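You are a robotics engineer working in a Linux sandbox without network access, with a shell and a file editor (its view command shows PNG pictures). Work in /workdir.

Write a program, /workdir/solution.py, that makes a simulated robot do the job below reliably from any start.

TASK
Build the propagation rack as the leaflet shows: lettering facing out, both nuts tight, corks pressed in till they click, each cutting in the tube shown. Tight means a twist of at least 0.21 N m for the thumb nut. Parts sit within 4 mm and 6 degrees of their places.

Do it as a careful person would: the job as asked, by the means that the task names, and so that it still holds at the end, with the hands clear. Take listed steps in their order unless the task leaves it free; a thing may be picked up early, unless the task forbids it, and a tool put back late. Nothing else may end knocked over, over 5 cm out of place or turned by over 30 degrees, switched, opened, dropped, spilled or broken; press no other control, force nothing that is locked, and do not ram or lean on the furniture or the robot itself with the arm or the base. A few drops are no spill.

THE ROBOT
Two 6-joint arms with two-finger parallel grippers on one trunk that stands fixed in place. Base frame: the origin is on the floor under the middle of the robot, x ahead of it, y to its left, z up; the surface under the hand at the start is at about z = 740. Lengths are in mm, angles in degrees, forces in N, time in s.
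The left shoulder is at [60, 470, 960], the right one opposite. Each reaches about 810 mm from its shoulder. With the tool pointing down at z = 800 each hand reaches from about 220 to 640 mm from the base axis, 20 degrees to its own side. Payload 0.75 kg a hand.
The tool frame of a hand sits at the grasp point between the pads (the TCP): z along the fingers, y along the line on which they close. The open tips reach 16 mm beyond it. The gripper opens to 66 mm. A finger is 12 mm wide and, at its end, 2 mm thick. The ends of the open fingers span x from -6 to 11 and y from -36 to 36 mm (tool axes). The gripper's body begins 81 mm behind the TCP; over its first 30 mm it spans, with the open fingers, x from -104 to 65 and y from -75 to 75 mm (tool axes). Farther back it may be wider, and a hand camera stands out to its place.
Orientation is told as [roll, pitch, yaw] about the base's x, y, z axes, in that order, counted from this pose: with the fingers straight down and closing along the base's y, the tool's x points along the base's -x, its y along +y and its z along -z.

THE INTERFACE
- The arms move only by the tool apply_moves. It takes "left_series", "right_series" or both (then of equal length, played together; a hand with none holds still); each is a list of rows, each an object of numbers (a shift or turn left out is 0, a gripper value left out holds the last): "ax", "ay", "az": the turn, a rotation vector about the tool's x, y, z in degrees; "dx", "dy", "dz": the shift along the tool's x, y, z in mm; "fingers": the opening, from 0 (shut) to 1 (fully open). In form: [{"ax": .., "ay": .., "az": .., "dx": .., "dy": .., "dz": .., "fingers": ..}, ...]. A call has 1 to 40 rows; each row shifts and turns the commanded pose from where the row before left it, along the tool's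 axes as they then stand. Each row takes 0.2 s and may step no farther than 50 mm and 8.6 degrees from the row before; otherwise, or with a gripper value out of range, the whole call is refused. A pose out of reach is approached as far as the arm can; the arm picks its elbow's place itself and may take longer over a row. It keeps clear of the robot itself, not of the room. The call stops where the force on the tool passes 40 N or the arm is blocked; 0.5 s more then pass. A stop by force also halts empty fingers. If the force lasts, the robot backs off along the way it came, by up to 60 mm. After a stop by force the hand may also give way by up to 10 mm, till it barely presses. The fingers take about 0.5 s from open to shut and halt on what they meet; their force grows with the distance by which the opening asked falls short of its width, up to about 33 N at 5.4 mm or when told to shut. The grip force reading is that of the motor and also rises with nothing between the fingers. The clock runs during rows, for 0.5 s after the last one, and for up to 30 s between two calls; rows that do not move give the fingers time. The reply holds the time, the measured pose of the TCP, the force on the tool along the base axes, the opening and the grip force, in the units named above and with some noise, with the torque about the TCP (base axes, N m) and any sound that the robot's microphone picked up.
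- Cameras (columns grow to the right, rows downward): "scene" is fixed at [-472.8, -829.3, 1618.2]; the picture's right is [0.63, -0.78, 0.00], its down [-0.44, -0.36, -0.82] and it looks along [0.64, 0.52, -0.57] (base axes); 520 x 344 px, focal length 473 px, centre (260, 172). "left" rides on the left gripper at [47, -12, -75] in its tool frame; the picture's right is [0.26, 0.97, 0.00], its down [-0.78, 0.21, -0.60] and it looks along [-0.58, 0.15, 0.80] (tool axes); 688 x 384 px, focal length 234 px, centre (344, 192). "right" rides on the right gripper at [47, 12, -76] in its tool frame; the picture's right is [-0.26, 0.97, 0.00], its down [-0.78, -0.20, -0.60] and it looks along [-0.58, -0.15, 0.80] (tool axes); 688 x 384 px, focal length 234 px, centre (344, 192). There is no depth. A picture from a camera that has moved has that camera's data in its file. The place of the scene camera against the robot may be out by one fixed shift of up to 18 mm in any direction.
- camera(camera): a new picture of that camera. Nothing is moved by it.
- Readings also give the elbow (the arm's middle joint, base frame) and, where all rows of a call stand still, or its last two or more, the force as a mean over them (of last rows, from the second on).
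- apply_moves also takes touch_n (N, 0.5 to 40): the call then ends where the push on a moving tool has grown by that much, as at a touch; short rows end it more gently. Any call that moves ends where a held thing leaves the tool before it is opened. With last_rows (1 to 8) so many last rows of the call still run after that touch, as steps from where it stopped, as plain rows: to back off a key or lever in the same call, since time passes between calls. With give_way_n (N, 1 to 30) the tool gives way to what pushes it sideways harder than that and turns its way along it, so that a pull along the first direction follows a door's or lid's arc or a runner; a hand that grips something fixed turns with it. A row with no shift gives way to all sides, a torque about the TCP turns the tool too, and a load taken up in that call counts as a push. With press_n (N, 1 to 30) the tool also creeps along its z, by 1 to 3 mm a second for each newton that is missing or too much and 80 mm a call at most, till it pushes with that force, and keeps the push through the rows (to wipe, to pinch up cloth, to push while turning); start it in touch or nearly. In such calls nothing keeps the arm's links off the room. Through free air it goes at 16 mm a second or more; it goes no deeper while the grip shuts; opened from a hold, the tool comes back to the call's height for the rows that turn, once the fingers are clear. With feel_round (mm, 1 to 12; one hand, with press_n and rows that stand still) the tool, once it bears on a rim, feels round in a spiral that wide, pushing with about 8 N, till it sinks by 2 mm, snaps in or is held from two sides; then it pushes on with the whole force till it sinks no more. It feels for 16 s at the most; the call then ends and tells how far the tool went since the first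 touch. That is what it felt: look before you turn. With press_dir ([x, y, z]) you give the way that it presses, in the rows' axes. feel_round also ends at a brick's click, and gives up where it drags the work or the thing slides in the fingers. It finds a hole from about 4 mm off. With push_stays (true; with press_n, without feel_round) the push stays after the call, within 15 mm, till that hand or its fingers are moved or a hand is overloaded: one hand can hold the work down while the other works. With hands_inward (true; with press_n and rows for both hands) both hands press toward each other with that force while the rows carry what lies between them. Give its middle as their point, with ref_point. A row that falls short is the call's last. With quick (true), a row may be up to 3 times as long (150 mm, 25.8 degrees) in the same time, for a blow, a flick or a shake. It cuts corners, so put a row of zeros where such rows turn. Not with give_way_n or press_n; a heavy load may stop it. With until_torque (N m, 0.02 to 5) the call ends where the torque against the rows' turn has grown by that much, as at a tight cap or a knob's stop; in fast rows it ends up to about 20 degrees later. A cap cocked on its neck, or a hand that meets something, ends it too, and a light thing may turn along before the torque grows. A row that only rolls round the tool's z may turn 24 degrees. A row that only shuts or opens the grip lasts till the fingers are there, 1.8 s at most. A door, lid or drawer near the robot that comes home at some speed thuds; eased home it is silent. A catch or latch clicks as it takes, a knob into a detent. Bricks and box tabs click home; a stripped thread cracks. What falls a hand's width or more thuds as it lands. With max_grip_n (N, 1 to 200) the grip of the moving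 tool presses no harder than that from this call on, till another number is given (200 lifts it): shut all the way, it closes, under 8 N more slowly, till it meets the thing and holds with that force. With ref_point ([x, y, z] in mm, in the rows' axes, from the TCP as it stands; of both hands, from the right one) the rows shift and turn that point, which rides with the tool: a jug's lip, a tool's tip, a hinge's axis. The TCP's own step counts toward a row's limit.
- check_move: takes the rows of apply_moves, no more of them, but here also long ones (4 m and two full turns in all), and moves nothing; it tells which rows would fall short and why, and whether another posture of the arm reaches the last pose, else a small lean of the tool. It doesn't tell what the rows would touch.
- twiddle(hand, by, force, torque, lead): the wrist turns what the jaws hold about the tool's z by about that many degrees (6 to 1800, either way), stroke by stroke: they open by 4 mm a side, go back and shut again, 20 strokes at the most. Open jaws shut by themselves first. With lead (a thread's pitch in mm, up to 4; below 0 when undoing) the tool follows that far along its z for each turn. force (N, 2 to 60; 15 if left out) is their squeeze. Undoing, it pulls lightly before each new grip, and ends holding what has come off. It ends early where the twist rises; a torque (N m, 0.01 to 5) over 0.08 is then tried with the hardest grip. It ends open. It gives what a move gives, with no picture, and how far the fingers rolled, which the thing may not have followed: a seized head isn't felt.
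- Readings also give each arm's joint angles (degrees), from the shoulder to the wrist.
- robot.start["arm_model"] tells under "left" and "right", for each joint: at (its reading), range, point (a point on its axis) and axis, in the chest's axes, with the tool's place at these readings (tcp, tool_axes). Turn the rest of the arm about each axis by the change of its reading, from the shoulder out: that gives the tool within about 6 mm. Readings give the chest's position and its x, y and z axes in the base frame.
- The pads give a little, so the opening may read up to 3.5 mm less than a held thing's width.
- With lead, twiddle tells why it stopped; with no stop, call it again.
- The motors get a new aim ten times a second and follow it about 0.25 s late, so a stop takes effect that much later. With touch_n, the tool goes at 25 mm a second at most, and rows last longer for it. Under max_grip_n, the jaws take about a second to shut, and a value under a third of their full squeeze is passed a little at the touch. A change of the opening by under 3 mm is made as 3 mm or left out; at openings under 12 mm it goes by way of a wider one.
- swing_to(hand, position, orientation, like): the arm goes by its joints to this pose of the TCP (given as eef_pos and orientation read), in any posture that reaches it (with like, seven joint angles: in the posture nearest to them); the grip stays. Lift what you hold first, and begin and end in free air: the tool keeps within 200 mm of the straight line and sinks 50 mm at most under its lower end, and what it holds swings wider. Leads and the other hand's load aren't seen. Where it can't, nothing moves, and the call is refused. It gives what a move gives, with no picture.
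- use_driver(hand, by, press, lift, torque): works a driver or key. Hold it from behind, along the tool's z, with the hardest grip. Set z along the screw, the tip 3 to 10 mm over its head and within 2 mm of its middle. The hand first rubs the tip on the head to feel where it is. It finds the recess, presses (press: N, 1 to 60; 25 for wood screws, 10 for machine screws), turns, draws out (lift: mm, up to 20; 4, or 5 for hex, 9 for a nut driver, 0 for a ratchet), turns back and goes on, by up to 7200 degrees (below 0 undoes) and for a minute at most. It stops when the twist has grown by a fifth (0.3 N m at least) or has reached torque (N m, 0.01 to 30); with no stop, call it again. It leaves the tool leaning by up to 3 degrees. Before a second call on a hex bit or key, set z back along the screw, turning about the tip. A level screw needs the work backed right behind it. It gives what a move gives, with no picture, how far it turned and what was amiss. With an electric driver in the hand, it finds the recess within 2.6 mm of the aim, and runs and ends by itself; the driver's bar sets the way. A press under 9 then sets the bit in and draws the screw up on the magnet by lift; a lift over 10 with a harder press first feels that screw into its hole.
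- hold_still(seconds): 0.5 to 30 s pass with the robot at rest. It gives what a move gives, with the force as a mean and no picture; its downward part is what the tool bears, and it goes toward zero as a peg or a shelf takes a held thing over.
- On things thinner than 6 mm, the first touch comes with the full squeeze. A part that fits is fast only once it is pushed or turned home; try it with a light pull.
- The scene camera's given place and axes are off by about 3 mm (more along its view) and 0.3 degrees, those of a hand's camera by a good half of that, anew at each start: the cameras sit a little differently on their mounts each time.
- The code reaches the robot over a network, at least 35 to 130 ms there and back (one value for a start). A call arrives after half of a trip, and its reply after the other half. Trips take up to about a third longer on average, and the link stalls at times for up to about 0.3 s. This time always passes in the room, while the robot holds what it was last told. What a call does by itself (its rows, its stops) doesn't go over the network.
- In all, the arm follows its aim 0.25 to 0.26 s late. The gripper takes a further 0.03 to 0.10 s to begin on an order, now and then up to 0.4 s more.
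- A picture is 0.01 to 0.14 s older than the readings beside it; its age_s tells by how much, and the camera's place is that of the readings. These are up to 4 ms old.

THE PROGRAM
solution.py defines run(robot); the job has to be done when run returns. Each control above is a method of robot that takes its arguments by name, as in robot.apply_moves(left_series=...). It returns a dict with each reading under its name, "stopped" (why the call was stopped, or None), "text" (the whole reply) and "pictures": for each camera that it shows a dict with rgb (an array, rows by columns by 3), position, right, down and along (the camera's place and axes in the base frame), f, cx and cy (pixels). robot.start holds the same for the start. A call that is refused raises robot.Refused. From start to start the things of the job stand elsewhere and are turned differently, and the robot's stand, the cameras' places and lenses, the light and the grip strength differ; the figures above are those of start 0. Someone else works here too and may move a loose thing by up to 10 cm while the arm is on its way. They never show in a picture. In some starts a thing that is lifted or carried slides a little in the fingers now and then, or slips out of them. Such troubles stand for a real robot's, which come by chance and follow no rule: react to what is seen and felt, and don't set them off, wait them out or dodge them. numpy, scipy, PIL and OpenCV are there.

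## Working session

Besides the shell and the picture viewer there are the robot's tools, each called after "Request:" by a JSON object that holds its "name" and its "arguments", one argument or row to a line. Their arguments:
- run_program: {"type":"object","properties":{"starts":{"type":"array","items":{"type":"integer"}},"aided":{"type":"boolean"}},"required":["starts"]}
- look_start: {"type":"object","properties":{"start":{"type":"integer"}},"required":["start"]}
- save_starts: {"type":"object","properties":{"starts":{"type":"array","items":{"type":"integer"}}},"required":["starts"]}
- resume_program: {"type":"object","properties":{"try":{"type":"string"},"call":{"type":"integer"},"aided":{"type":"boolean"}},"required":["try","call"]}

Start 0 reads:
time: 0.0
left_eef_pos: [336.1, 109.8, 1025.5]
left_orientation: [1.0, 0.8, -0.1]
left_contact_force: [-0.2, -0.9, 0.0]
left_torque: [0.05, -0.01, 0.0]
left_gripper_width: 66.0
left_gripper_force: 0.0
left_joint angles: [52.5, 20.0, 0.0, 69.3, 0.1, 92.0, 52.4]
left_elbow: [156.0, 344.1, 1221.0]
right_eef_pos: [382.9, -269.0, 1057.1]
right_orientation: [-0.6, 0.9, 0.1]
right_contact_force: [-0.5, 0.2, -0.1]
right_torque: [0.0, 0.02, 0.03]
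right_gripper_width: 66.0
right_gripper_force: 0.0
right_joint angles: [31.9, 4.7, 0.0, 84.7, 0.0, 91.7, 31.7]
right_elbow: [131.9, -425.0, 1254.0]
chest position: [0.1, -0.1, 960.1]
chest axes: [[1.0, 0.0004, 0.0], [-0.0004, 1.0, 0.0], [0.0, 0.0, 1.0]]
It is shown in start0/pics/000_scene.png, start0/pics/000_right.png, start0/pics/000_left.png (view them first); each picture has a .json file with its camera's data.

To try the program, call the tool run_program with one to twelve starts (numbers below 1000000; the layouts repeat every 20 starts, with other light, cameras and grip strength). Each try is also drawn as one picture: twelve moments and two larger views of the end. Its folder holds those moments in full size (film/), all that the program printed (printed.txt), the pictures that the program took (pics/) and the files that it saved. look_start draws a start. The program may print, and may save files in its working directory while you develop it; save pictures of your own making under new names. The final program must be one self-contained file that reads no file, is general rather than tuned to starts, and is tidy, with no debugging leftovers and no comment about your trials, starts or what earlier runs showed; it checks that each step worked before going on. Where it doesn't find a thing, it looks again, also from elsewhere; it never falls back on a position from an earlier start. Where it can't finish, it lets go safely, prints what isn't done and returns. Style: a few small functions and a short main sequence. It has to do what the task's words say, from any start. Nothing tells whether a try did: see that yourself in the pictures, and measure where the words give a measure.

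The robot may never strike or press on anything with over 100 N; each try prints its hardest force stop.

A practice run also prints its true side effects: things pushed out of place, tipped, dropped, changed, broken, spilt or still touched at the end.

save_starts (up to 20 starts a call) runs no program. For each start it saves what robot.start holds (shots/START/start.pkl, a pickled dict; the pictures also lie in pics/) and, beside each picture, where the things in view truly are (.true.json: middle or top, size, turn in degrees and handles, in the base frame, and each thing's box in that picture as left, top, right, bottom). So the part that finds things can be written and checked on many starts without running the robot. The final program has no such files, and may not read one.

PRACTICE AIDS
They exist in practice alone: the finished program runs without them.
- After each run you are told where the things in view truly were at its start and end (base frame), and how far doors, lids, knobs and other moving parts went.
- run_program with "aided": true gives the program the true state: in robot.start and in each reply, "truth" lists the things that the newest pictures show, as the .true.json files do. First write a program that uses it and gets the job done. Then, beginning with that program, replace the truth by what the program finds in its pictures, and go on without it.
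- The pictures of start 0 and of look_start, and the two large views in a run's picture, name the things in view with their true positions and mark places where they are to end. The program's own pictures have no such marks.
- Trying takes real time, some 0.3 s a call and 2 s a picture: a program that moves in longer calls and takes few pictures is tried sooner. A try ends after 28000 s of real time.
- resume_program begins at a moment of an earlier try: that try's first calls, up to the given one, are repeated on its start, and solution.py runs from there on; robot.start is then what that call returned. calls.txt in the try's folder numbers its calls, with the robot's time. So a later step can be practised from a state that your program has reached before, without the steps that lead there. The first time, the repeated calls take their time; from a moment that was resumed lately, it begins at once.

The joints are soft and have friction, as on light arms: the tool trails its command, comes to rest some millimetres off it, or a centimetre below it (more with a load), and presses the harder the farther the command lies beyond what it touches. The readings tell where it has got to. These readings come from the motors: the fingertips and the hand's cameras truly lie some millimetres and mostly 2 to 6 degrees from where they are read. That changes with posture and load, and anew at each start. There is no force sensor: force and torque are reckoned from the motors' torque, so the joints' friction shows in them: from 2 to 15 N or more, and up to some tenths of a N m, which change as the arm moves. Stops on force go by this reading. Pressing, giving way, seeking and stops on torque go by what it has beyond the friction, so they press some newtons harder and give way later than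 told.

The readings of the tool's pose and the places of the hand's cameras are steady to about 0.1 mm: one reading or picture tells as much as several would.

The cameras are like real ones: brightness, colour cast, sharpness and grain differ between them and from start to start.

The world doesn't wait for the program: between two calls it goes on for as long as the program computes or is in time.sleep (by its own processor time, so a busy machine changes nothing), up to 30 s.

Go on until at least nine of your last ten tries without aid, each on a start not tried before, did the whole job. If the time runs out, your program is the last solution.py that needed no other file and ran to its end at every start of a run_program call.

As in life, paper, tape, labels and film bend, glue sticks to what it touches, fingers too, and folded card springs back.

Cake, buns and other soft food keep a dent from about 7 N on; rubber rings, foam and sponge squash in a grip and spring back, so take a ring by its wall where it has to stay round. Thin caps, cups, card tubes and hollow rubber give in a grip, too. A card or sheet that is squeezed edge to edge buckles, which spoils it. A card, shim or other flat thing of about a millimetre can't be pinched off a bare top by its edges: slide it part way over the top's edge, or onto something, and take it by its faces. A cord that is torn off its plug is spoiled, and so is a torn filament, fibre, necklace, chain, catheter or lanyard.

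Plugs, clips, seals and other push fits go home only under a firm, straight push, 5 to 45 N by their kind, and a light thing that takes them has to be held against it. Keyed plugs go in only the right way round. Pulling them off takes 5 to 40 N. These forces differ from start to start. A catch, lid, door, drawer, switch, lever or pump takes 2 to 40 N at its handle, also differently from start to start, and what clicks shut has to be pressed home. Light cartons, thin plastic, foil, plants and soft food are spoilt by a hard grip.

```bash
cd /workdir; ls -laR . | head -50; cat start0/pics/*.json; nproc; free -g; python3 -V; pip list 2>/dev/null | head -50
```

```text
.:
total 16
drwxr-xr-x  4 agent agent 4096 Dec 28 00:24 .
drwxr-xr-x 22 root  root  4096 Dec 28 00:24 ..
drwxr-xr-x  2 agent agent 4096 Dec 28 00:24 pics
drwxr-xr-x  3 agent agent 4096 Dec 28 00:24 start0

./pics:
total 8
drwxr-xr-x 2 agent agent 4096 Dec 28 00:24 .
drwxr-xr-x 4 agent agent 4096 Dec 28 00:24 ..

./start0:
total 12
drwxr-xr-x 3 agent agent 4096 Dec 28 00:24 .
drwxr-xr-x 4 agent agent 4096 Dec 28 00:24 ..
drwxr-xr-x 2 agent agent 4096 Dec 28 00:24 pics

./start0/pics:
total 1044
drwxr-xr-x 2 agent agent   4096 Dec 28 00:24 .
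drwxr-xr-x 3 agent agent   4096 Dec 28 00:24 ..
-rw-r--r-- 1 agent agent    194 Jan  1  1970 000_left.json
-rw-r--r-- 1 agent agent 372315 Jan  1  1970 000_left.png
-rw-r--r-- 1 agent agent    199 Jan  1  1970 000_right.json
-rw-r--r-- 1 agent agent 389205 Jan  1  1970 000_right.png
-rw-r--r-- 1 agent agent    197 Jan  1  1970 000_scene.json
-rw-r--r-- 1 agent agent 282331 Jan  1  1970 000_scene.png
{"position": [290.7, 95.3, 1101.1], "right": [-0.2554, 0.9666, 0.0209], "down": [0.7846, 0.1946, 0.5887], "along": [0.565, 0.1667, -0.8081], "f": 233.8, "cx": 344.0, "cy": 192.0, "age_s": 0.039}{"position": [338.5, -254.6, 1133.3], "right": [0.2519, 0.9676, -0.0147], "down": [0.7865, -0.1959, 0.5857], "along": [0.5639, -0.1591, -0.8104], "f": 233.8, "cx": 344.0, "cy": 192.0, "age_s": 0.018}{"position": [-472.8, -829.3, 1618.2], "right": [0.6281, -0.7781, 0.0], "down": [-0.4412, -0.3562, -0.8237], "along": [0.6409, 0.5174, -0.567], "f": 472.6, "cx": 260.0, "cy": 172.0, "age_s": 0.098}2
               total        used        free      shared  buff/cache   available
Mem:               3           0           3           0           0           3
Swap:              0           0           0
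Python 3.13.15
```

View /workdir/start0/pics/000_scene.png

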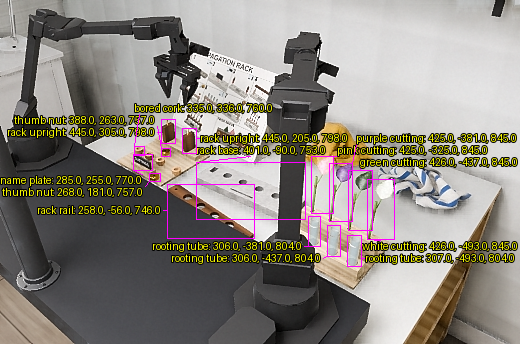

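View /workdir/start0/pics/000_left.png

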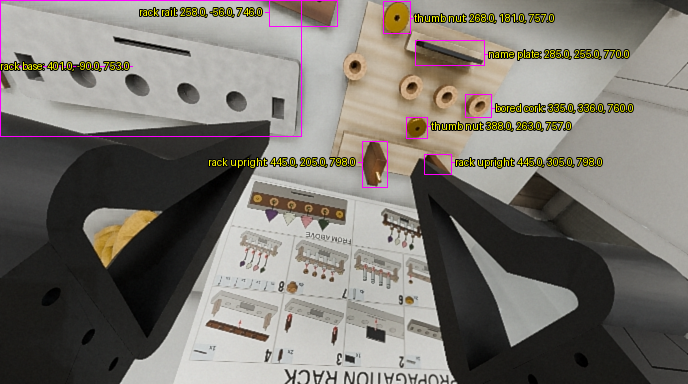

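View /workdir/start0/pics/000_right.png

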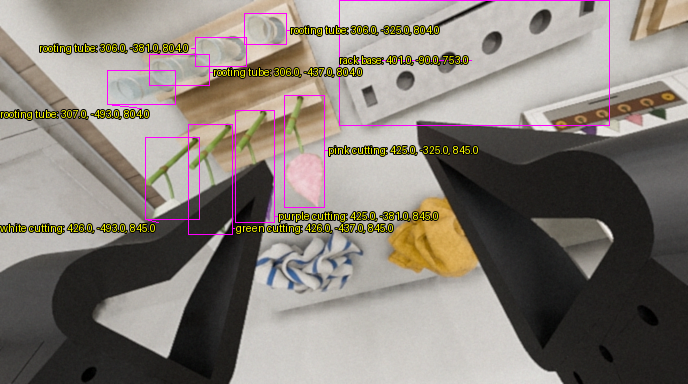

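Request:
{"name": "save_starts", "arguments": {
  "starts": [0,1,2,3,4,5,6,7,8,9,10,11,12,13,14,15,16,17,18,19]
}}

```text
shots/0: start.pkl, pics/000_scene.true.json, pics/000_right.true.json, pics/000_left.true.json
shots/1: start.pkl, pics/000_scene.true.json, pics/000_right.true.json, pics/000_left.true.json
shots/2: start.pkl, pics/000_scene.true.json, pics/000_right.true.json, pics/000_left.true.json
shots/3: start.pkl, pics/000_scene.true.json, pics/000_right.true.json, pics/000_left.true.json
shots/4: start.pkl, pics/000_scene.true.json, pics/000_right.true.json, pics/000_left.true.json
shots/5: start.pkl, pics/000_scene.true.json, pics/000_right.true.json, pics/000_left.true.json
shots/6: start.pkl, pics/000_scene.true.json, pics/000_right.true.json, pics/000_left.true.json
shots/7: start.pkl, pics/000_scene.true.json, pics/000_right.true.json, pics/000_left.true.json
shots/8: start.pkl, pics/000_scene.true.json, pics/000_right.true.json, pics/000_left.true.json
shots/9: start.pkl, pics/000_scene.true.json, pics/000_right.true.json, pics/000_left.true.json
shots/10: start.pkl, pics/000_scene.true.json, pics/000_right.true.json, pics/000_left.true.json
shots/11: start.pkl, pics/000_scene.true.json, pics/000_right.true.json, pics/000_left.true.json
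shots/12: start.pkl, pics/000_scene.true.json, pics/000_right.true.json, pics/000_left.true.json
shots/13: start.pkl, pics/000_scene.true.json, pics/000_right.true.json, pics/000_left.true.json
shots/14: start.pkl, pics/000_scene.true.json, pics/000_right.true.json, pics/000_left.true.json
shots/15: start.pkl, pics/000_scene.true.json, pics/000_right.true.json, pics/000_left.true.json
shots/16: start.pkl, pics/000_scene.true.json, pics/000_right.true.json, pics/000_left.true.json
shots/17: start.pkl, pics/000_scene.true.json, pics/000_right.true.json, pics/000_left.true.json
shots/18: start.pkl, pics/000_scene.true.json, pics/000_right.true.json, pics/000_left.true.json
shots/19: start.pkl, pics/000_scene.true.json, pics/000_right.true.json, pics/000_left.true.json
```

```bash
cd /workdir; ls -R shots/0; cat shots/0/pics/000_scene.true.json; echo; cat shots/0/pics/000_left.true.json; echo; cat shots/0/pics/000_right.true.json; python3 -c "
import pickle
d=pickle.load(open('shots/0/start.pkl','rb'))
for k,v in d.items():
    if k=='pictures':
        for c,p in v.items(): print(c,{a:(b if a!='rgb' else b.shape) for a,b in p.items()})
    else: print(k,repr(v))
"; python3 -c "import numpy,scipy,cv2,PIL;print(numpy.__version__,scipy.__version__,cv2.__version__,PIL.__version__)"; python3 -c "import matplotlib"; python3 -c "import torch";python3 -c "import sklearn"; which gcc g++ cc
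```

```text
shots/0:
pics
start.pkl

shots/0/pics:
000_left.json
000_left.png
000_left.true.json
000_right.json
000_right.png
000_right.true.json
000_scene.json
000_scene.png
000_scene.true.json
{"time_s": 0.0, "things": [{"name": "rack base", "centre": [401.0, -90.0, 753.0], "size": [340.0, 100.0, 27.0], "yaw": -86.0, "tilt": 0, "foot_top_z": [740.0, 767.0], "box": [196, 162, 305, 219]}, {"name": "rack rail", "centre": [258.0, -56.0, 746.0], "size": [330.0, 44.0, 12.0], "yaw": -96.0, "tilt": 0, "foot_top_z": [740.0, 752.0], "box": [167, 184, 254, 238]}, {"name": "name plate", "centre": [285.0, 255.0, 770.0], "size": [80.0, 5.0, 42.0], "yaw": -90.0, "tilt": 0, "foot_top_z": [749.0, 791.0], "box": [133, 154, 152, 170]}, {"name": "rack upright", "centre": [445.0, 305.0, 798.0], "size": [16.0, 44.0, 97.0], "yaw": -90.0, "tilt": 0, "foot_top_z": [750.0, 847.0], "box": [161, 119, 175, 143]}, {"name": "rack upright", "centre": [445.0, 205.0, 798.0], "size": [16.0, 44.0, 97.0], "yaw": -90.0, "tilt": 0, "foot_top_z": [750.0, 847.0], "box": [182, 128, 196, 153]}, {"name": "rooting tube", "centre": [306.0, -325.0, 804.0], "size": [25.0, 24.0, 110.0], "yaw": -90.0, "tilt": 0, "foot_top_z": [749.0, 859.0]}, {"name": "green cutting", "centre": [426.0, -437.0, 845.0], "size": [43.0, 78.0, 196.0], "yaw": -90.0, "tilt": 3, "foot_top_z": [745.0, 945.0], "box": [348, 170, 372, 230]}, {"name": "rooting tube", "centre": [306.0, -381.0, 804.0], "size": [25.0, 24.0, 110.0], "yaw": -90.0, "tilt": 0, "foot_top_z": [749.0, 859.0], "box": [308, 216, 320, 246]}, {"name": "pink cutting", "centre": [425.0, -325.0, 845.0], "size": [43.0, 78.0, 196.0], "yaw": -90.0, "tilt": 3, "foot_top_z": [745.0, 945.0], "box": [311, 156, 333, 213]}, {"name": "rooting tube", "centre": [306.0, -437.0, 804.0], "size":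 [25.0, 24.0, 110.0], "yaw": -90.0, "tilt": 0, "foot_top_z": [749.0, 859.0], "box": [327, 225, 340, 256]}, {"name": "white cutting", "centre": [426.0, -493.0, 845.0], "size": [43.0, 78.0, 196.0], "yaw": -90.0, "tilt": 3, "foot_top_z": [745.0, 945.0], "box": [367, 179, 394, 239]}, {"name": "rooting tube", "centre": [307.0, -493.0, 804.0], "size": [25.0, 24.0, 110.0], "yaw": -90.0, "tilt": 0, "foot_top_z": [749.0, 859.0], "box": [347, 235, 361, 266]}, {"name": "purple cutting", "centre": [425.0, -381.0, 845.0], "size": [43.0, 78.0, 196.0], "yaw": -90.0, "tilt": 3, "foot_top_z": [745.0, 945.0], "box": [329, 163, 352, 221]}, {"name": "thumb nut", "centre": [388.0, 263.0, 757.0], "size": [30.0, 30.0, 16.0], "yaw": -88.0, "tilt": 0, "foot_top_z": [749.0, 765.0], "box": [161, 148, 170, 156]}, {"name": "thumb nut", "centre": [268.0, 181.0, 757.0], "size": [30.0, 30.0, 16.0], "yaw": -69.0, "tilt": 0, "foot_top_z": [749.0, 765.0], "box": [149, 173, 160, 181]}, {"name": "bored cork", "centre": [335.0, 336.0, 760.0], "size": [30.0, 29.0, 22.0], "yaw": -90.0, "tilt": 0, "foot_top_z": [749.0, 771.0], "box": [134, 146, 144, 155]}]}
{"time_s": 0.0, "things": [{"name": "rack base", "centre": [401.0, -90.0, 753.0], "size": [340.0, 100.0, 27.0], "yaw": -86.0, "tilt": 0, "foot_top_z": [740.0, 767.0], "box": [0, 0, 301, 136]}, {"name": "rack rail", "centre": [258.0, -56.0, 746.0], "size": [330.0, 44.0, 12.0], "yaw": -96.0, "tilt": 0, "foot_top_z": [740.0, 752.0], "box": [269, 0, 337, 26]}, {"name": "name plate", "centre": [285.0, 255.0, 770.0], "size": [80.0, 5.0, 42.0], "yaw": -90.0, "tilt": 0, "foot_top_z": [749.0, 791.0], "box": [415, 40, 484, 65]}, {"name": "rack upright", "centre": [445.0, 305.0, 798.0], "size": [16.0, 44.0, 97.0], "yaw": -90.0, "tilt": 0, "foot_top_z": [750.0, 847.0],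 "box": [424, 154, 451, 174]}, {"name": "rack upright", "centre": [445.0, 205.0, 798.0], "size": [16.0, 44.0, 97.0], "yaw": -90.0, "tilt": 0, "foot_top_z": [750.0, 847.0], "box": [362, 141, 387, 187]}, {"name": "rooting tube", "centre": [306.0, -325.0, 804.0], "size": [25.0, 24.0, 110.0], "yaw": -90.0, "tilt": 0, "foot_top_z": [749.0, 859.0]}, {"name": "green cutting", "centre": [426.0, -437.0, 845.0], "size": [43.0, 78.0, 196.0], "yaw": -90.0, "tilt": 3, "foot_top_z": [745.0, 945.0]}, {"name": "rooting tube", "centre": [306.0, -381.0, 804.0], "size": [25.0, 24.0, 110.0], "yaw": -90.0, "tilt": 0, "foot_top_z": [749.0, 859.0]}, {"name": "pink cutting", "centre": [425.0, -325.0, 845.0], "size": [43.0, 78.0, 196.0], "yaw": -90.0, "tilt": 3, "foot_top_z": [745.0, 945.0]}, {"name": "rooting tube", "centre": [306.0, -437.0, 804.0], "size": [25.0, 24.0, 110.0], "yaw": -90.0, "tilt": 0, "foot_top_z": [749.0, 859.0]}, {"name": "white cutting", "centre": [426.0, -493.0, 845.0], "size": [43.0, 78.0, 196.0], "yaw": -90.0, "tilt": 3, "foot_top_z": [745.0, 945.0]}, {"name": "rooting tube", "centre": [307.0, -493.0, 804.0], "size": [25.0, 24.0, 110.0], "yaw": -90.0, "tilt": 0, "foot_top_z": [749.0, 859.0]}, {"name": "purple cutting", "centre": [425.0, -381.0, 845.0], "size": [43.0, 78.0, 196.0], "yaw": -90.0, "tilt": 3, "foot_top_z": [745.0, 945.0]}, {"name": "thumb nut", "centre": [388.0, 263.0, 757.0], "size": [30.0, 30.0, 16.0], "yaw": -88.0, "tilt": 0, "foot_top_z": [749.0, 765.0], "box": [406, 117, 427, 138]}, {"name": "thumb nut", "centre": [268.0, 181.0, 757.0], "size": [30.0, 30.0, 16.0], "yaw": -69.0, "tilt": 0, "foot_top_z": [749.0, 765.0], "box": [383, 1, 410, 33]}, {"name": "bored cork", "centre": [335.0, 336.0, 760.0], "size": [30.0, 29.0, 22.0], "yaw": -90.0, "tilt": 0, "foot_top_z":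 [749.0, 771.0], "box": [465, 94, 491, 117]}]}
{"time_s": 0.0, "things": [{"name": "rack base", "centre": [401.0, -90.0, 753.0], "size": [340.0, 100.0, 27.0], "yaw": -86.0, "tilt": 0, "foot_top_z": [740.0, 767.0], "box": [339, 0, 609, 125]}, {"name": "rack rail", "centre": [258.0, -56.0, 746.0], "size": [330.0, 44.0, 12.0], "yaw": -96.0, "tilt": 0, "foot_top_z": [740.0, 752.0]}, {"name": "name plate", "centre": [285.0, 255.0, 770.0], "size": [80.0, 5.0, 42.0], "yaw": -90.0, "tilt": 0, "foot_top_z": [749.0, 791.0]}, {"name": "rack upright", "centre": [445.0, 305.0, 798.0], "size": [16.0, 44.0, 97.0], "yaw": -90.0, "tilt": 0, "foot_top_z": [750.0, 847.0]}, {"name": "rack upright", "centre": [445.0, 205.0, 798.0], "size": [16.0, 44.0, 97.0], "yaw": -90.0, "tilt": 0, "foot_top_z": [750.0, 847.0]}, {"name": "rooting tube", "centre": [306.0, -325.0, 804.0], "size": [25.0, 24.0, 110.0], "yaw": -90.0, "tilt": 0, "foot_top_z": [749.0, 859.0], "box": [244, 13, 286, 44]}, {"name": "green cutting", "centre": [426.0, -437.0, 845.0], "size": [43.0, 78.0, 196.0], "yaw": -90.0, "tilt": 3, "foot_top_z": [745.0, 945.0], "box": [188, 124, 232, 234]}, {"name": "rooting tube", "centre": [306.0, -381.0, 804.0], "size": [25.0, 24.0, 110.0], "yaw": -90.0, "tilt": 0, "foot_top_z": [749.0, 859.0], "box": [195, 37, 246, 66]}, {"name": "pink cutting", "centre": [425.0, -325.0, 845.0], "size": [43.0, 78.0, 196.0], "yaw": -90.0, "tilt": 3, "foot_top_z": [745.0, 945.0], "box": [284, 95, 324, 207]}, {"name": "rooting tube", "centre": [306.0, -437.0, 804.0], "size": [25.0, 24.0, 110.0], "yaw": -90.0, "tilt": 0, "foot_top_z": [749.0, 859.0], "box": [149, 54, 209, 85]}, {"name": "white cutting", "centre": [426.0, -493.0, 845.0], "size": [43.0, 78.0, 196.0], "yaw": -90.0, "tilt": 3, "foot_top_z": [745.0, 945.0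], "box": [145, 137, 199, 219]}, {"name": "rooting tube", "centre": [307.0, -493.0, 804.0], "size": [25.0, 24.0, 110.0], "yaw": -90.0, "tilt": 0, "foot_top_z": [749.0, 859.0], "box": [107, 70, 175, 104]}, {"name": "purple cutting", "centre": [425.0, -381.0, 845.0], "size": [43.0, 78.0, 196.0], "yaw": -90.0, "tilt": 3, "foot_top_z": [745.0, 945.0], "box": [235, 110, 274, 222]}, {"name": "thumb nut", "centre": [388.0, 263.0, 757.0], "size": [30.0, 30.0, 16.0], "yaw": -88.0, "tilt": 0, "foot_top_z": [749.0, 765.0]}, {"name": "thumb nut", "centre": [268.0, 181.0, 757.0], "size": [30.0, 30.0, 16.0], "yaw": -69.0, "tilt": 0, "foot_top_z": [749.0, 765.0]}, {"name": "bored cork", "centre": [335.0, 336.0, 760.0], "size": [30.0, 29.0, 22.0], "yaw": -90.0, "tilt": 0, "foot_top_z": [749.0, 771.0]}]}stopped None
text 'time: 0.0\nleft_eef_pos: [336.1, 109.8, 1025.5]\nleft_orientation: [1.0, 0.8, -0.1]\nleft_contact_force: [-0.2, -0.9, 0.0]\nleft_torque: [0.05, -0.01, 0.0]\nleft_gripper_width: 66.0\nleft_gripper_force: 0.0\nleft_joint angles: [52.5, 20.0, 0.0, 69.3, 0.1, 92.0, 52.4]\nleft_elbow: [156.0, 344.1, 1221.0]\nright_eef_pos: [382.9, -269.0, 1057.1]\nright_orientation: [-0.6, 0.9, 0.1]\nright_contact_force: [-0.5, 0.2, -0.1]\nright_torque: [0.0, 0.02, 0.03]\nright_gripper_width: 66.0\nright_gripper_force: 0.0\nright_joint angles: [31.9, 4.7, 0.0, 84.7, 0.0, 91.7, 31.7]\nright_elbow: [131.9, -425.0, 1254.0]\nchest position: [0.1, -0.1, 960.1]\nchest axes: [[1.0, 0.0004, 0.0], [-0.0004, 1.0, 0.0], [0.0, 0.0, 1.0]]'
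time 0.0
left_eef_pos [336.1, 109.8, 1025.5]
left_orientation [1.0, 0.8, -0.1]
left_contact_force [-0.2, -0.9, 0.0]
left_torque [0.05, -0.01, 0.0]
left_gripper_width 66.0
left_gripper_force 0.0
left_joint angles [52.5, 20.0, 0.0, 69.3, 0.1, 92.0, 52.4]
left_elbow [156.0, 344.1, 1221.0]
right_eef_pos [382.9, -269.0, 1057.1]
right_orientation [-0.6, 0.9, 0.1]
right_contact_force [-0.5, 0.2, -0.1]
right_torque [0.0, 0.02, 0.03]
right_gripper_width 66.0
right_gripper_force 0.0
right_joint angles [31.9, 4.7, 0.0, 84.7, 0.0, 91.7, 31.7]
right_elbow [131.9, -425.0, 1254.0]
chest position [0.1, -0.1, 960.1]
chest axes [[1.0, 0.0004, 0.0], [-0.0004, 1.0, 0.0], [0.0, 0.0, 1.0]]
scene {'position': array([-472.8, -829.3, 1618.2]), 'right': array([ 0.6281, -0.7781,  0.    ]), 'down': array([-0.4412, -0.3562, -0.8237]), 'along': array([ 0.6409,  0.5174, -0.567 ]), 'f': 472.6, 'cx': 260.0, 'cy': 172.0, 'age_s': 0.098, 'rgb': (344, 520, 3)}
right {'position': array([ 338.5, -254.6, 1133.3]), 'right': array([ 0.2519,  0.9676, -0.0147]), 'down': array([ 0.7865, -0.1959,  0.5857]), 'along': array([ 0.5639, -0.1591, -0.8104]), 'f': 233.8, 'cx': 344.0, 'cy': 192.0, 'age_s': 0.018, 'rgb': (384, 688, 3)}
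left {'position': array([ 290.7,   95.3, 1101.1]), 'right': array([-0.2554,  0.9666,  0.0209]), 'down': array([0.7846, 0.1946, 0.5887]), 'along': array([ 0.565 ,  0.1667, -0.8081]), 'f': 233.8, 'cx': 344.0, 'cy': 192.0, 'age_s': 0.039, 'rgb': (384, 688, 3)}
arm_model {'left': {'at': [52.52, 20.04, 0.0, 69.26, 0.05, 92.01, 52.36], 'range': [[-175.0, 175.0], [-104.0, 70.0], [0.0, 0.0], [2.0, 178.0], [-175.0, 175.0], [-105.0, 126.0], [-175.0, 175.0]], 'point': [[60.0, 470.0, -48.0], [60.0, 470.0, 0.0], [60.0, 470.0, 0.0], [156.6, 344.0, 261.4], [278.3, 185.3, 263.9], [339.1, 106.0, 265.1], [337.6, 107.8, 160.4]], 'axis': [[0.0, 0.0, -1.0], [0.7936, 0.6085, 0.0], [0.0, 0.0, 0.0], [0.7936, 0.6085, 0.0], [-0.6085, 0.7935, -0.0122], [0.7936, 0.6085, -0.0009], [0.0147, -0.0176, 0.9997]], 'slides': [False, False, False, False, False, False, False], 'tcp': [336.3, 109.5, 65.4], 'tool_axes': [[-0.9999, 0.0019, 0.0139], [0.0022, 0.9998, 0.0176], [-0.0139, 0.0176, -0.9997]]}, 'right': {'at': [31.9, 4.74, 0.0, 84.73, -0.02, 91.66, 31.73], 'range': [[-175.0, 175.0], [-104.0, 70.0], [0.0, 0.0], [2.0, 178.0], [-175.0, 175.0], [-105.0, 126.0], [-175.0, 175.0]], 'point': [[60.0, -470.0, -48.1], [60.0, -470.0, 0.0], [60.0, -470.0, 0.0], [131.4, -425.5, 294.1], [301.2, -319.9, 295.9], [386.1, -267.0, 296.8], [384.4, -268.2, 192.1]], 'axis': [[0.0, 0.0, 1.0], [-0.5284, 0.849, 0.0], [0.0, 0.0, 0.0], [-0.5284, 0.849, 0.0], [0.849, 0.5284, 0.0093], [-0.5284, 0.849, -0.0003], [-0.0166, -0.0106, -0.9998]], 'slides': [False, False, False, False, False, False, False], 'tcp': [382.9, -269.2, 97.1], 'tool_axes': [[-0.9999, -0.0019, 0.0158], [-0.0021, 0.9999, -0.0106], [-0.0158, -0.0106, -0.9998]]}}
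2.3.5 1.16.1 4.12.0 12.3.0Traceback (most recent call last):
  File "<string>", line 1, in <module>
    import matplotlib
ModuleNotFoundError: No module named 'matplotlib'
Traceback (most recent call last):
  File "<string>", line 1, in <module>
    import torch
ModuleNotFoundError: No module named 'torch'
Traceback (most recent call last):
  File "<string>", line 1, in <module>
    import sklearn
ModuleNotFoundError: No module named 'sklearn'
which: no gcc in (/usr/local/sbin:/usr/local/bin:/usr/sbin:/usr/bin:/sbin:/bin)
which: no g++ in (/usr/local/sbin:/usr/local/bin:/usr/sbin:/usr/bin:/sbin:/bin)
which: no cc in (/usr/local/sbin:/usr/local/bin:/usr/sbin:/usr/bin:/sbin:/bin)
```

```bash
cd /workdir; mkdir -p v; cat > up.py <<'E'
import sys,cv2
p=sys.argv[1]; s=float(sys.argv[2]); out=sys.argv[3]
im=cv2.imread(p)
a=sys.argv[4:]
rot='r' in a
a=[x for x in a if x!='r']
if a:
    x0,y0,x1,y1=map(int,a); im=im[y0:y1,x0:x1]
im=cv2.resize(im,None,fx=s,fy=s,interpolation=cv2.INTER_CUBIC)
if rot: im=im[::-1,::-1]
cv2.imwrite(out,im)
E
python3 up.py shots/0/pics/000_scene.png 4 v/a.png 100 30 460 320; python3 up.py shots/0/pics/000_left.png 2.3 v/b.png r;  python3 up.py shots/0/pics/000_left.png 5 v/c.png 170 165 470 384 r
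python3 - <<'E'
import json
for s in range(20):
    t=json.load(open(f'/workdir/shots/{s}/pics/000_scene.true.json'))['things']
    print('---',s)
    print('; '.join(f"{x['name'].replace('rack ','').replace('rooting ','').replace(' cutting','')} {[int(v) for v in x['centre']]} {int(x['yaw'])}" for x in t))
E
```

```text
--- 0
base [401, -90, 753] -86; rail [258, -56, 746] -96; name plate [285, 255, 770] -90; upright [445, 305, 798] -90; upright [445, 205, 798] -90; tube [306, -325, 804] -90; green [426, -437, 845] -90; tube [306, -381, 804] -90; pink [425, -325, 845] -90; tube [306, -437, 804] -90; white [426, -493, 845] -90; tube [307, -493, 804] -90; purple [425, -381, 845] -90; thumb nut [388, 263, 757] -88; thumb nut [268, 181, 757] -69; bored cork [335, 336, 760] -90
--- 1
base [444, -90, 753] -90; rail [320, -103, 746] -91; name plate [335, 255, 770] -90; upright [495, 305, 798] -90; upright [495, 205, 798] -90; tube [370, -316, 804] -90; green [351, -282, 786] 156; tube [370, -372, 804] -90; pink [490, -316, 845] -90; tube [370, -428, 804] -90; white [490, -484, 845] -90; tube [370, -484, 804] -90; purple [490, -372, 845] -90; thumb nut [438, 300, 757] -90; thumb nut [438, 210, 757] -90; bored cork [385, 336, 760] -90
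--- 2
base [522, 26, 753] -111; rail [355, 28, 746] -85; name plate [385, 355, 770] -90; upright [545, 405, 798] -90; upright [545, 305, 798] -90; tube [420, -216, 804] -90; green [540, -328, 845] -90; tube [420, -272, 804] -90; pink [540, -216, 845] -90; tube [420, -328, 804] -90; white [540, -384, 845] -90; tube [420, -384, 804] -90; purple [269, -284, 742] 27; thumb nut [488, 400, 757] -90; thumb nut [488, 310, 757] -90; bored cork [435, 436, 760] -90
--- 3
base [458, -40, 753] -84; rail [320, -35, 746] -94; name plate [335, 305, 770] -90; upright [589, 387, 748] -5; upright [495, 255, 798] -90; tube [330, -279, 804] -86; green [458, -381, 845] -86; tube [334, -335, 804] -86; pink [449, -270, 845] -86; tube [338, -391, 804] -86; white [462, -437, 845] -86; tube [343, -447, 804] -86; purple [453, -326, 845] -86; thumb nut [438, 350, 757] -90; thumb nut [438, 260, 757] -90; bored cork [385, 386, 760] -90
--- 4
base [501, 39, 753] -88; rail [361, 38, 746] -93; name plate [385, 355, 770] -90; upright [628, 415, 757] 161; upright [545, 305, 798] -90; tube [399, -222, 804] -97; green [505, -348, 845] -97; tube [393, -278, 804] -97; pink [535, -267, 750] 173; tube [386, -334, 804] -97; white [498, -404, 845] -97; tube [379, -389, 804] -97; purple [603, -310, 766] 36; thumb nut [488, 400, 757] -90; thumb nut [488, 310, 757] -90; bored cork [435, 436, 760] -90
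--- 5
base [423, -73, 753] -84; rail [259, -100, 746] -86; name plate [285, 255, 770] -90; upright [445, 305, 798] -90; upright [445, 205, 798] -90; tube [315, -318, 804] -89; green [437, -426, 845] -89; tube [316, -374, 804] -89; pink [434, -314, 845] -89; tube [318, -430, 804] -89; white [439, -482, 845] -89; tube [319, -486, 804] -89; purple [436, -370, 845] -89; thumb nut [388, 300, 757] -90; thumb nut [384, 376, 750] 176; bored cork [335, 336, 760] -90
--- 6
base [441, -41, 753] -82; rail [321, -46, 746] -90; name plate [335, 305, 770] -90; upright [495, 355, 798] -90; upright [495, 255, 798] -90; tube [354, -277, 804] -87; green [478, -383, 845] -87; tube [356, -333, 804] -87; pink [473, -271, 845] -87; tube [359, -389, 804] -87; white [484, -497, 759] 119; tube [361, -445, 804] -87; purple [476, -327, 845] -87; thumb nut [438, 350, 757] -90; thumb nut [438, 260, 757] -90; bored cork [385, 386, 760] -90
--- 7
base [397, -58, 753] -93; rail [271, -88, 746] -85; name plate [285, 255, 770] -90; upright [445, 305, 798] -90; upright [445, 205, 798] -90; tube [279, -320, 804] -88; green [403, -427, 845] -88; tube [281, -376, 804] -88; pink [399, -315, 845] -88; tube [283, -432, 804] -88; white [405, -483, 845] -88; tube [286, -488, 804] -88; purple [401, -371, 845] -88; thumb nut [380, 262, 757] 93; thumb nut [393, 182, 757] -102; bored cork [335, 336, 760] -90
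--- 8
base [401, -56, 753] -93; rail [260, -56, 746] -87; name plate [285, 255, 770] -90; upright [445, 305, 798] -90; upright [445, 205, 798] -90; tube [280, -332, 804] -81; green [415, -424, 845] -81; tube [288, -387, 804] -81; pink [425, -269, 742] 100; tube [297, -442, 804] -81; white [463, -540, 759] 156; tube [305, -498, 804] -81; purple [490, -403, 763] -73; thumb nut [388, 300, 757] -90; thumb nut [388, 210, 757] -90; bored cork [335, 336, 760] -90
--- 9
base [477, -24, 753] -97; rail [351, 4, 746] 90; name plate [335, 305, 770] -90; upright [593, 393, 766] 92; upright [495, 255, 798] -90; tube [370, -266, 804] -90; green [301, -288, 759] 144; tube [370, -322, 804] -90; pink [490, -266, 845] -90; tube [370, -378, 804] -90; white [490, -434, 845] -90; tube [370, -434, 804] -90; purple [490, -322, 845] -90; thumb nut [438, 350, 757] -90; thumb nut [438, 260, 757] -90; bored cork [385, 386, 760] -90
--- 10
base [420, -40, 753] 92; rail [289, -75, 746] 78; name plate [285, 255, 770] -90; upright [445, 305, 798] -90; upright [445, 205, 798] -90; tube [292, -327, 804] -87; green [417, -433, 845] -87; tube [295, -383, 804] -87; pink [412, -321, 845] -87; tube [298, -439, 804] -87; white [420, -489, 845] -87; tube [300, -495, 804] -87; purple [414, -377, 845] -87; thumb nut [384, 320, 757] -4; thumb nut [388, 210, 757] -90; bored cork [335, 336, 760] -90
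--- 11
base [521, -65, 753] 92; rail [369, -79, 746] -94; name plate [385, 255, 770] -90; upright [545, 305, 798] -90; upright [545, 205, 798] -90; tube [411, -328, 804] -91; green [357, -367, 765] -35; tube [410, -384, 804] -91; pink [530, -330, 845] -91; tube [409, -440, 804] -91; white [528, -498, 845] -91; tube [409, -496, 804] -91; purple [530, -386, 845] -91; thumb nut [482, 267, 757] 91; thumb nut [488, 210, 757] -90; bored cork [435, 336, 760] -90
--- 12
base [465, -15, 753] -82; rail [301, -13, 746] -88; name plate [335, 305, 770] -90; upright [495, 355, 798] -90; upright [495, 255, 798] -90; tube [370, -266, 804] -90; green [490, -378, 845] -90; tube [370, -322, 804] -90; pink [490, -266, 845] -90; tube [370, -378, 804] -90; white [479, -493, 759] 75; tube [370, -434, 804] -90; purple [490, -322, 845] -90; thumb nut [440, 313, 757] -24; thumb nut [438, 260, 757] -90; bored cork [385, 386, 760] -90
--- 13
base [417, -83, 753] -86; rail [256, -104, 746] -90; name plate [279, 262, 770] -93; upright [530, 276, 748] -14; upright [437, 204, 798] -93; tube [320, -316, 804] -90; green [440, -428, 845] -90; tube [320, -372, 804] -90; pink [440, -316, 845] -90; tube [320, -428, 804] -90; white [434, -545, 759] 120; tube [320, -484, 804] -90; purple [440, -372, 845] -90; thumb nut [384, 302, 757] -93; thumb nut [393, 351, 757] -96; bored cork [333, 340, 760] -93
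--- 14
base [502, 33, 753] -86; rail [353, 22, 746] -101; name plate [385, 355, 770] -90; upright [545, 405, 798] -90; upright [545, 305, 798] -90; tube [411, -231, 804] -89; green [704, -386, 759] -171; pink [531, -228, 845] -89; white [535, -396, 845] -89; tube [416, -399, 804] -89; purple [532, -284, 845] -89; thumb nut [488, 400, 757] -90; thumb nut [488, 310, 757] -90; bored cork [435, 436, 760] -90; bored cork [435, 382, 760] -90; bored cork [435, 328, 760] -90
--- 15
base [506, -34, 753] -93; rail [382, -49, 746] -83; name plate [385, 305, 770] -90; upright [653, 379, 765] -93; upright [545, 255, 798] -90; tube [417, -276, 804] -91; green [535, -389, 845] -91; tube [416, -332, 804] -91; pink [536, -277, 845] -91; tube [416, -388, 804] -91; white [534, -445, 845] -91; tube [415, -444, 804] -91; purple [536, -333, 845] -91; thumb nut [488, 318, 757] -33; thumb nut [485, 406, 757] 97; bored cork [435, 386, 760] -90
--- 16
base [466, -122, 753] -107; rail [309, -129, 746] -91; name plate [335, 205, 770] -90; upright [495, 255, 798] -90; upright [495, 155, 798] -90; tube [351, -370, 804] -92; green [466, -487, 845] -92; tube [349, -426, 804] -92; pink [471, -375, 845] -92; tube [347, -482, 804] -92; white [464, -543, 845] -92; tube [344, -538, 804] -92; purple [468, -431, 845] -92; thumb nut [431, 224, 757] -87; thumb nut [438, 160, 757] -90; bored cork [385, 286, 760] -90
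--- 17
base [511, 36, 753] -93; rail [401, 49, 746] -95; name plate [385, 355, 770] -90; upright [630, 467, 748] -146; upright [545, 305, 798] -90; tube [400, -221, 804] -95; green [378, -240, 742] 161; tube [395, -277, 804] -95; pink [519, -232, 845] -95; tube [390, -333, 804] -95; white [504, -399, 845] -95; tube [385, -389, 804] -95; purple [514, -287, 845] -95; thumb nut [487, 350, 757] 14; thumb nut [488, 284, 757] -21; bored cork [435, 436, 760] -90
--- 18
base [450, -29, 753] -83; rail [319, -29, 746] -92; name plate [335, 305, 770] -90; upright [576, 345, 766] -154; upright [495, 255, 798] -90; tube [363, -269, 804] -96; green [471, -392, 845] -96; tube [358, -325, 804] -96; pink [482, -281, 845] -96; tube [352, -381, 804] -96; white [466, -448, 845] -96; tube [347, -436, 804] -96; purple [477, -337, 845] -96; thumb nut [438, 350, 757] -90; thumb nut [443, 240, 757] -97; bored cork [385, 386, 760] -90
--- 19
base [451, -181, 753] -80; rail [304, -193, 746] -91; name plate [335, 155, 770] -90; upright [597, 191, 748] -147; upright [495, 105, 798] -90; tube [370, -416, 804] -90; green [490, -528, 845] -90; tube [370, -472, 804] -90; pink [490, -416, 845] -90; tube [370, -528, 804] -90; white [490, -584, 845] -90; tube [370, -584, 804] -90; purple [490, -472, 845] -90; thumb nut [437, 164, 757] -73; thumb nut [439, 234, 757] 99; bored cork [385, 236, 760] -90
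```

View /workdir/v/a.png

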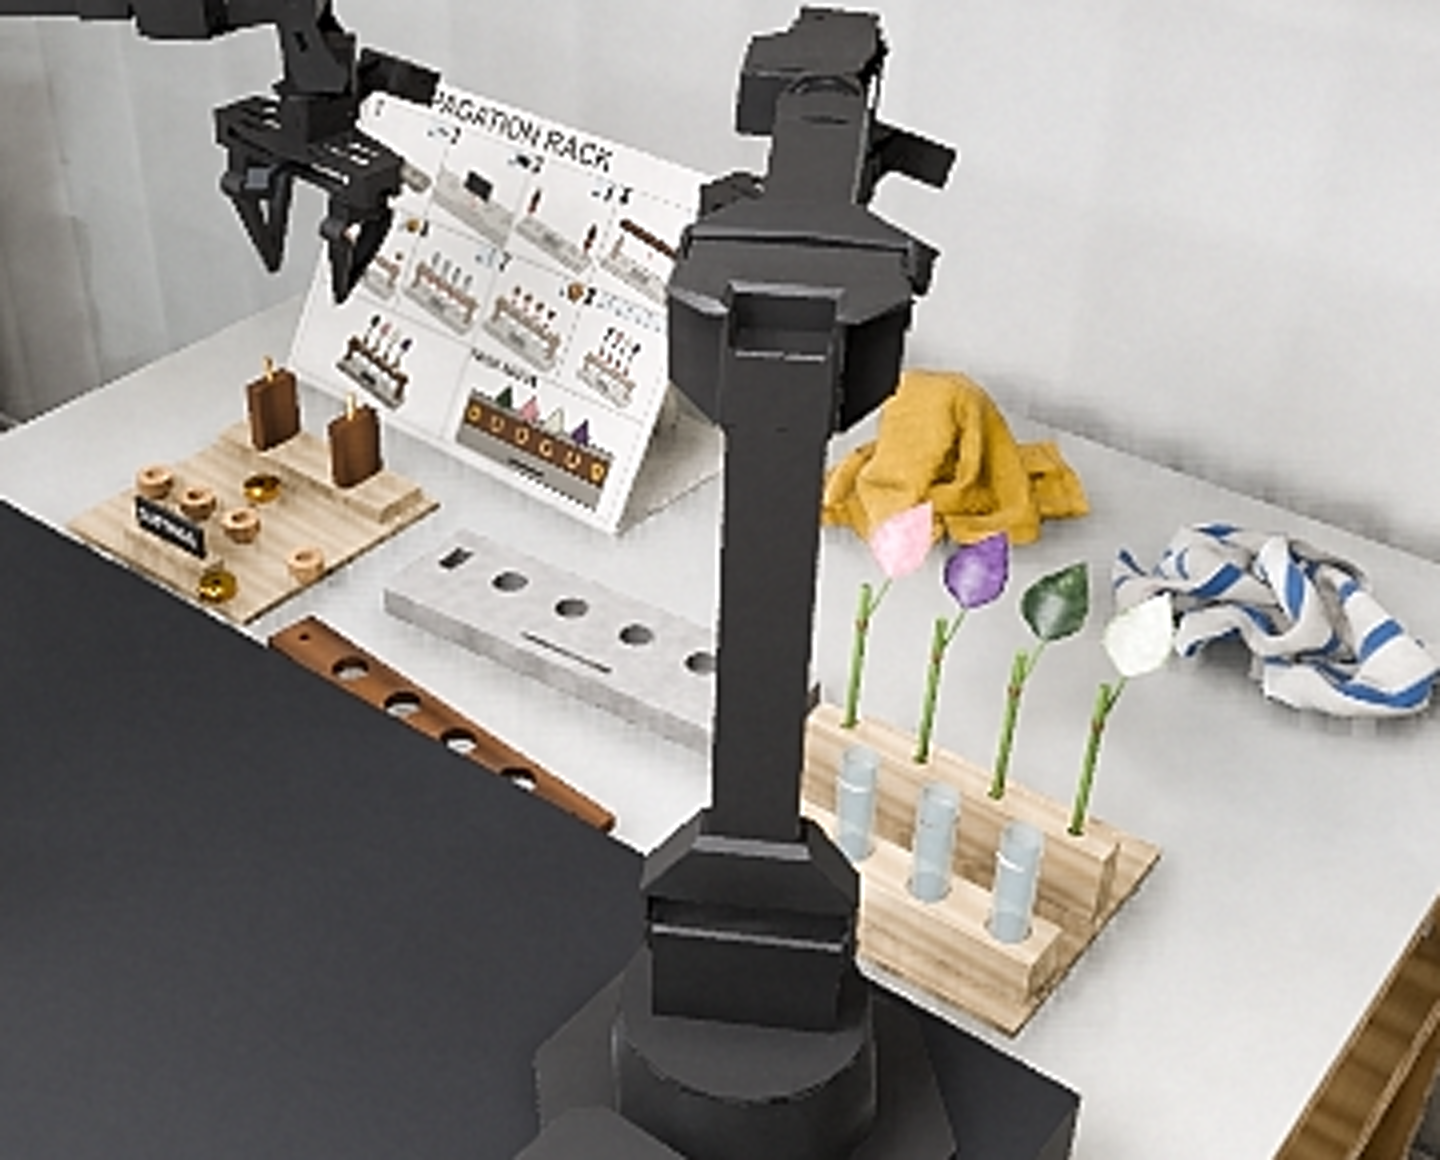

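View /workdir/v/c.png

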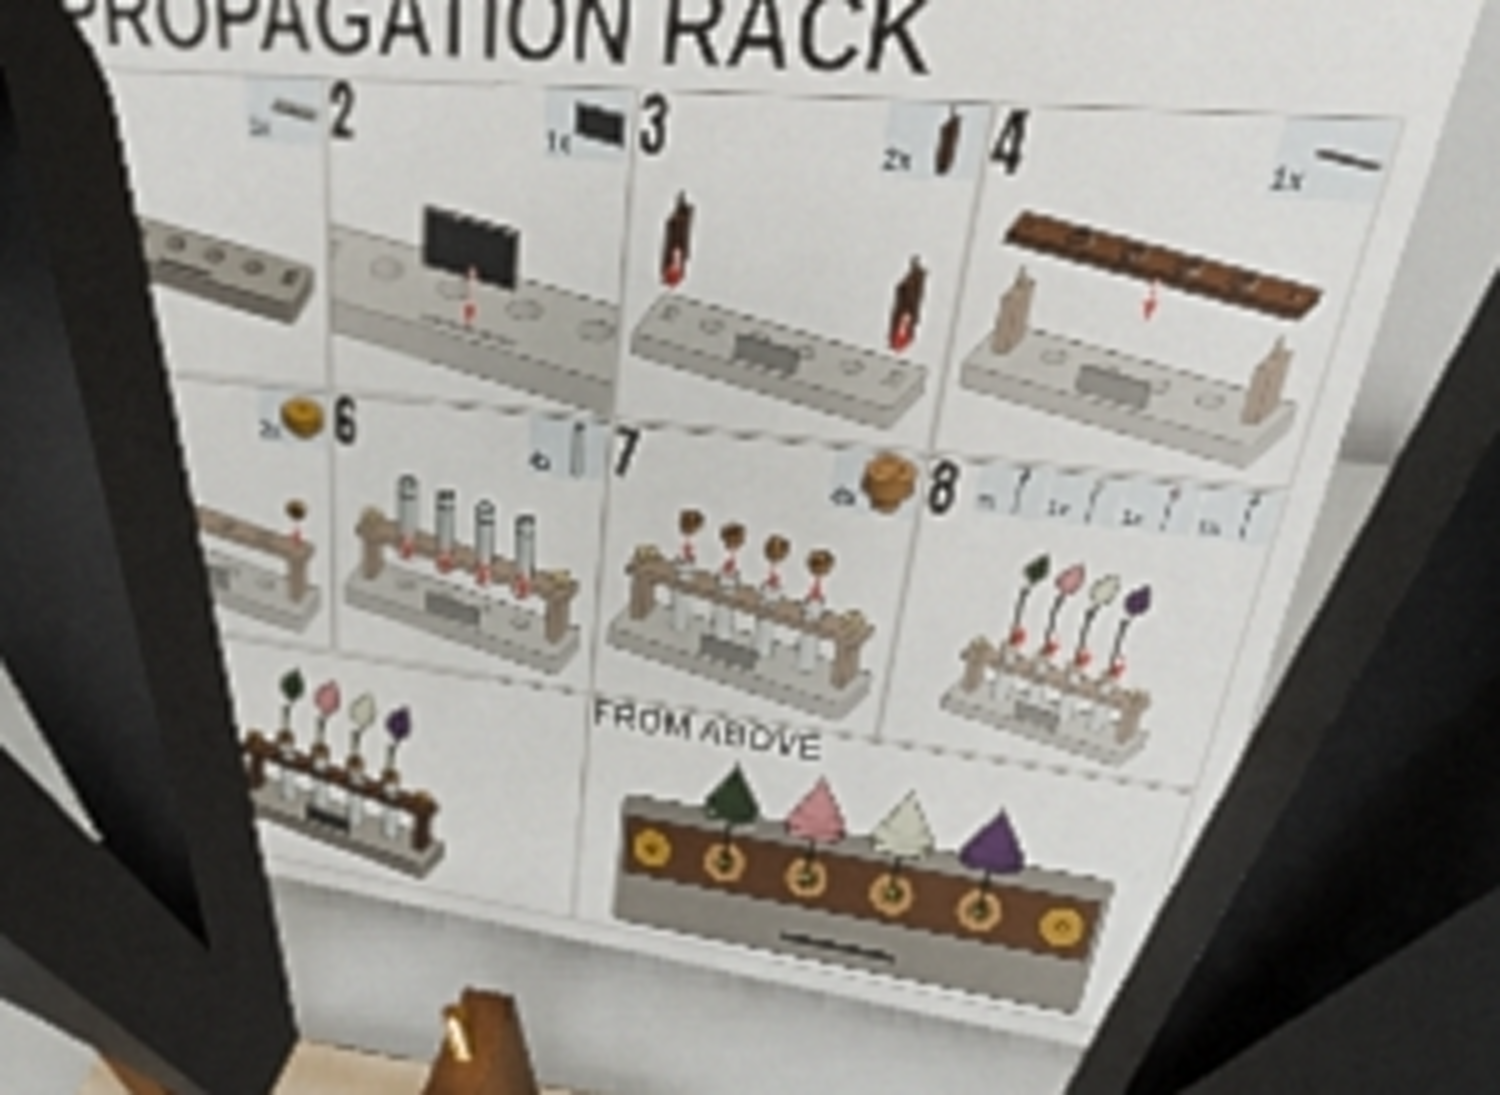

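```bash
cd /workdir; python3 - <<'E'
import pickle,cv2,numpy as np
for g in range(5):
    ims=[]
    for s in range(g*4,g*4+4):
        d=pickle.load(open(f'shots/{s}/start.pkl','rb'))
        im=d['pictures']['scene']['rgb'][:,:,::-1].copy()
        im=cv2.resize(im,None,fx=1.9,fy=1.9,interpolation=cv2.INTER_CUBIC)
        cv2.putText(im,str(s),(10,30),0,1,(0,0,255),2)
        ims.append(im)
        p=d['pictures']
        print(s,p['scene']['rgb'].shape,p['scene']['position'],p['scene']['f'],p['left']['f'],p['right']['f'],p['left']['rgb'].shape,d['left_eef_pos'],d['right_eef_pos'],d['chest position'],d['arm_model']['left']['point'][1])
    cv2.imwrite(f'v/g{g}.png',np.vstack([np.hstack(ims[:2]),np.hstack(ims[2:])]))
E
```

```text
0 (344, 520, 3) [-472.8 -829.3 1618.2] 472.6 233.8 233.8 (384, 688, 3) [336.1, 109.8, 1025.5] [382.9, -269.0, 1057.1] [0.1, -0.1, 960.1] [60.0, 470.0, 0.0]
1 (344, 520, 3) [  17.1  911.1 2232.4] 472.6 233.8 233.8 (384, 688, 3) [278.2, 79.8, 1091.8] [426.3, -283.9, 1026.6] [-0.0, -0.0, 960.0] [60.0, 470.0, 0.0]
2 (344, 520, 3) [-161.4 1125.1 2229.6] 472.6 233.8 233.8 (384, 688, 3) [314.5, 162.5, 1077.6] [326.5, -134.5, 1025.8] [-0.0, -0.1, 960.1] [60.0, 470.0, 0.0]
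3 (344, 520, 3) [  99.3 1180.  2124.5] 472.6 233.8 233.8 (384, 688, 3) [318.7, 153.4, 1026.1] [264.6, -117.3, 1090.8] [0.1, 0.0, 960.0] [60.0, 470.0, 0.0]
4 (344, 520, 3) [ -43.6 -652.5 1932.7] 472.6 233.8 233.8 (384, 688, 3) [303.9, 181.5, 1075.5] [339.2, -93.4, 1024.4] [0.1, 0.0, 960.1] [60.0, 470.0, 0.0]
5 (344, 520, 3) [-421.4 1059.5 1949.2] 472.6 233.8 233.8 (384, 688, 3) [345.8, 71.0, 1024.7] [350.7, -227.4, 1076.3] [0.1, 0.1, 959.8] [60.0, 470.0, 0.0]
6 (344, 520, 3) [  218.9 -1201.8  1650.4] 472.6 233.8 233.8 (384, 688, 3) [338.4, 101.9, 1025.0] [324.0, -140.4, 1025.9] [0.1, 0.1, 959.9] [60.0, 470.0, 0.0]
7 (344, 520, 3) [ 131.3  597.8 1598.4] 367.0 233.8 233.8 (384, 688, 3) [329.6, 128.1, 1025.6] [369.7, -244.2, 1069.4] [-0.0, 0.1, 960.1] [60.0, 470.0, 0.0]
8 (344, 520, 3) [ -74.7 -792.1 2016.3] 472.6 233.8 233.8 (384, 688, 3) [342.0, 86.1, 1030.8] [367.7, -197.1, 1037.7] [-0.0, -0.1, 959.8] [60.0, 470.0, 0.0]
9 (344, 520, 3) [ 210.5 1028.1 1734.8] 457.8 233.8 233.8 (384, 688, 3) [267.4, 112.0, 1062.8] [324.8, -138.1, 1056.6] [0.1, 0.2, 959.9] [60.0, 470.0, 0.0]
10 (344, 520, 3) [ 151.9  731.1 1967.5] 432.8 233.8 233.8 (384, 688, 3) [345.8, 71.1, 1024.7] [295.2, -195.5, 1098.8] [-0.0, -0.2, 959.9] [60.0, 470.0, 0.0]
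11 (344, 520, 3) [ -97.7 1107.3 2039.9] 472.6 233.8 233.8 (384, 688, 3) [346.7, 69.0, 1024.4] [345.9, -235.0, 1026.8] [-0.1, 0.2, 959.8] [60.0, 470.0, 0.0]
12 (344, 520, 3) [  -6.5 1137.3 2201.6] 472.6 233.8 233.8 (384, 688, 3) [335.9, 111.2, 1025.3] [334.1, -113.4, 1025.3] [-0.0, -0.0, 960.0] [60.0, 470.0, 0.0]
13 (344, 520, 3) [-299.7  260.2 1545. ] 443.8 233.8 233.8 (384, 688, 3) [273.3, 96.7, 1072.1] [259.4, -128.9, 1089.1] [-0.0, 0.0, 960.1] [60.0, 470.0, 0.0]
14 (344, 520, 3) [  53.8 1229.1 2086.6] 472.6 233.8 233.8 (384, 688, 3) [321.5, 147.9, 1046.7] [275.2, -88.3, 1065.1] [-0.2, -0.2, 960.0] [60.0, 470.0, 0.0]
15 (344, 520, 3) [ 158.5  435.6 1721.5] 340.0 233.8 233.8 (384, 688, 3) [263.7, 120.6, 1065.8] [368.9, -195.4, 1026.0] [-0.0, -0.0, 960.0] [60.0, 470.0, 0.0]
16 (344, 520, 3) [-227.9  956.5 2069.5] 472.6 233.8 233.8 (384, 688, 3) [346.2, 70.1, 1024.8] [361.6, -303.2, 1103.1] [-0.1, -0.1, 960.0] [60.0, 470.0, 0.0]
17 (344, 520, 3) [ 186.9  114.7 1857.4] 472.6 233.8 233.8 (384, 688, 3) [324.6, 141.1, 1026.2] [339.4, -93.1, 1024.8] [0.1, 0.1, 959.9] [60.0, 470.0, 0.0]
18 (344, 520, 3) [-168.2 1162.1 1969.5] 472.6 233.8 233.8 (384, 688, 3) [331.8, 122.3, 1026.0] [368.7, -196.1, 1026.0] [-0.1, 0.2, 960.0] [60.0, 470.0, 0.0]
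19 (344, 520, 3) [-578.1 -675.6 1615.8] 472.6 233.8 233.8 (384, 688, 3) [352.5, 22.1, 1023.9] [317.9, -353.0, 1114.2] [0.0, -0.2, 959.9] [60.0, 470.0, 0.0]
```

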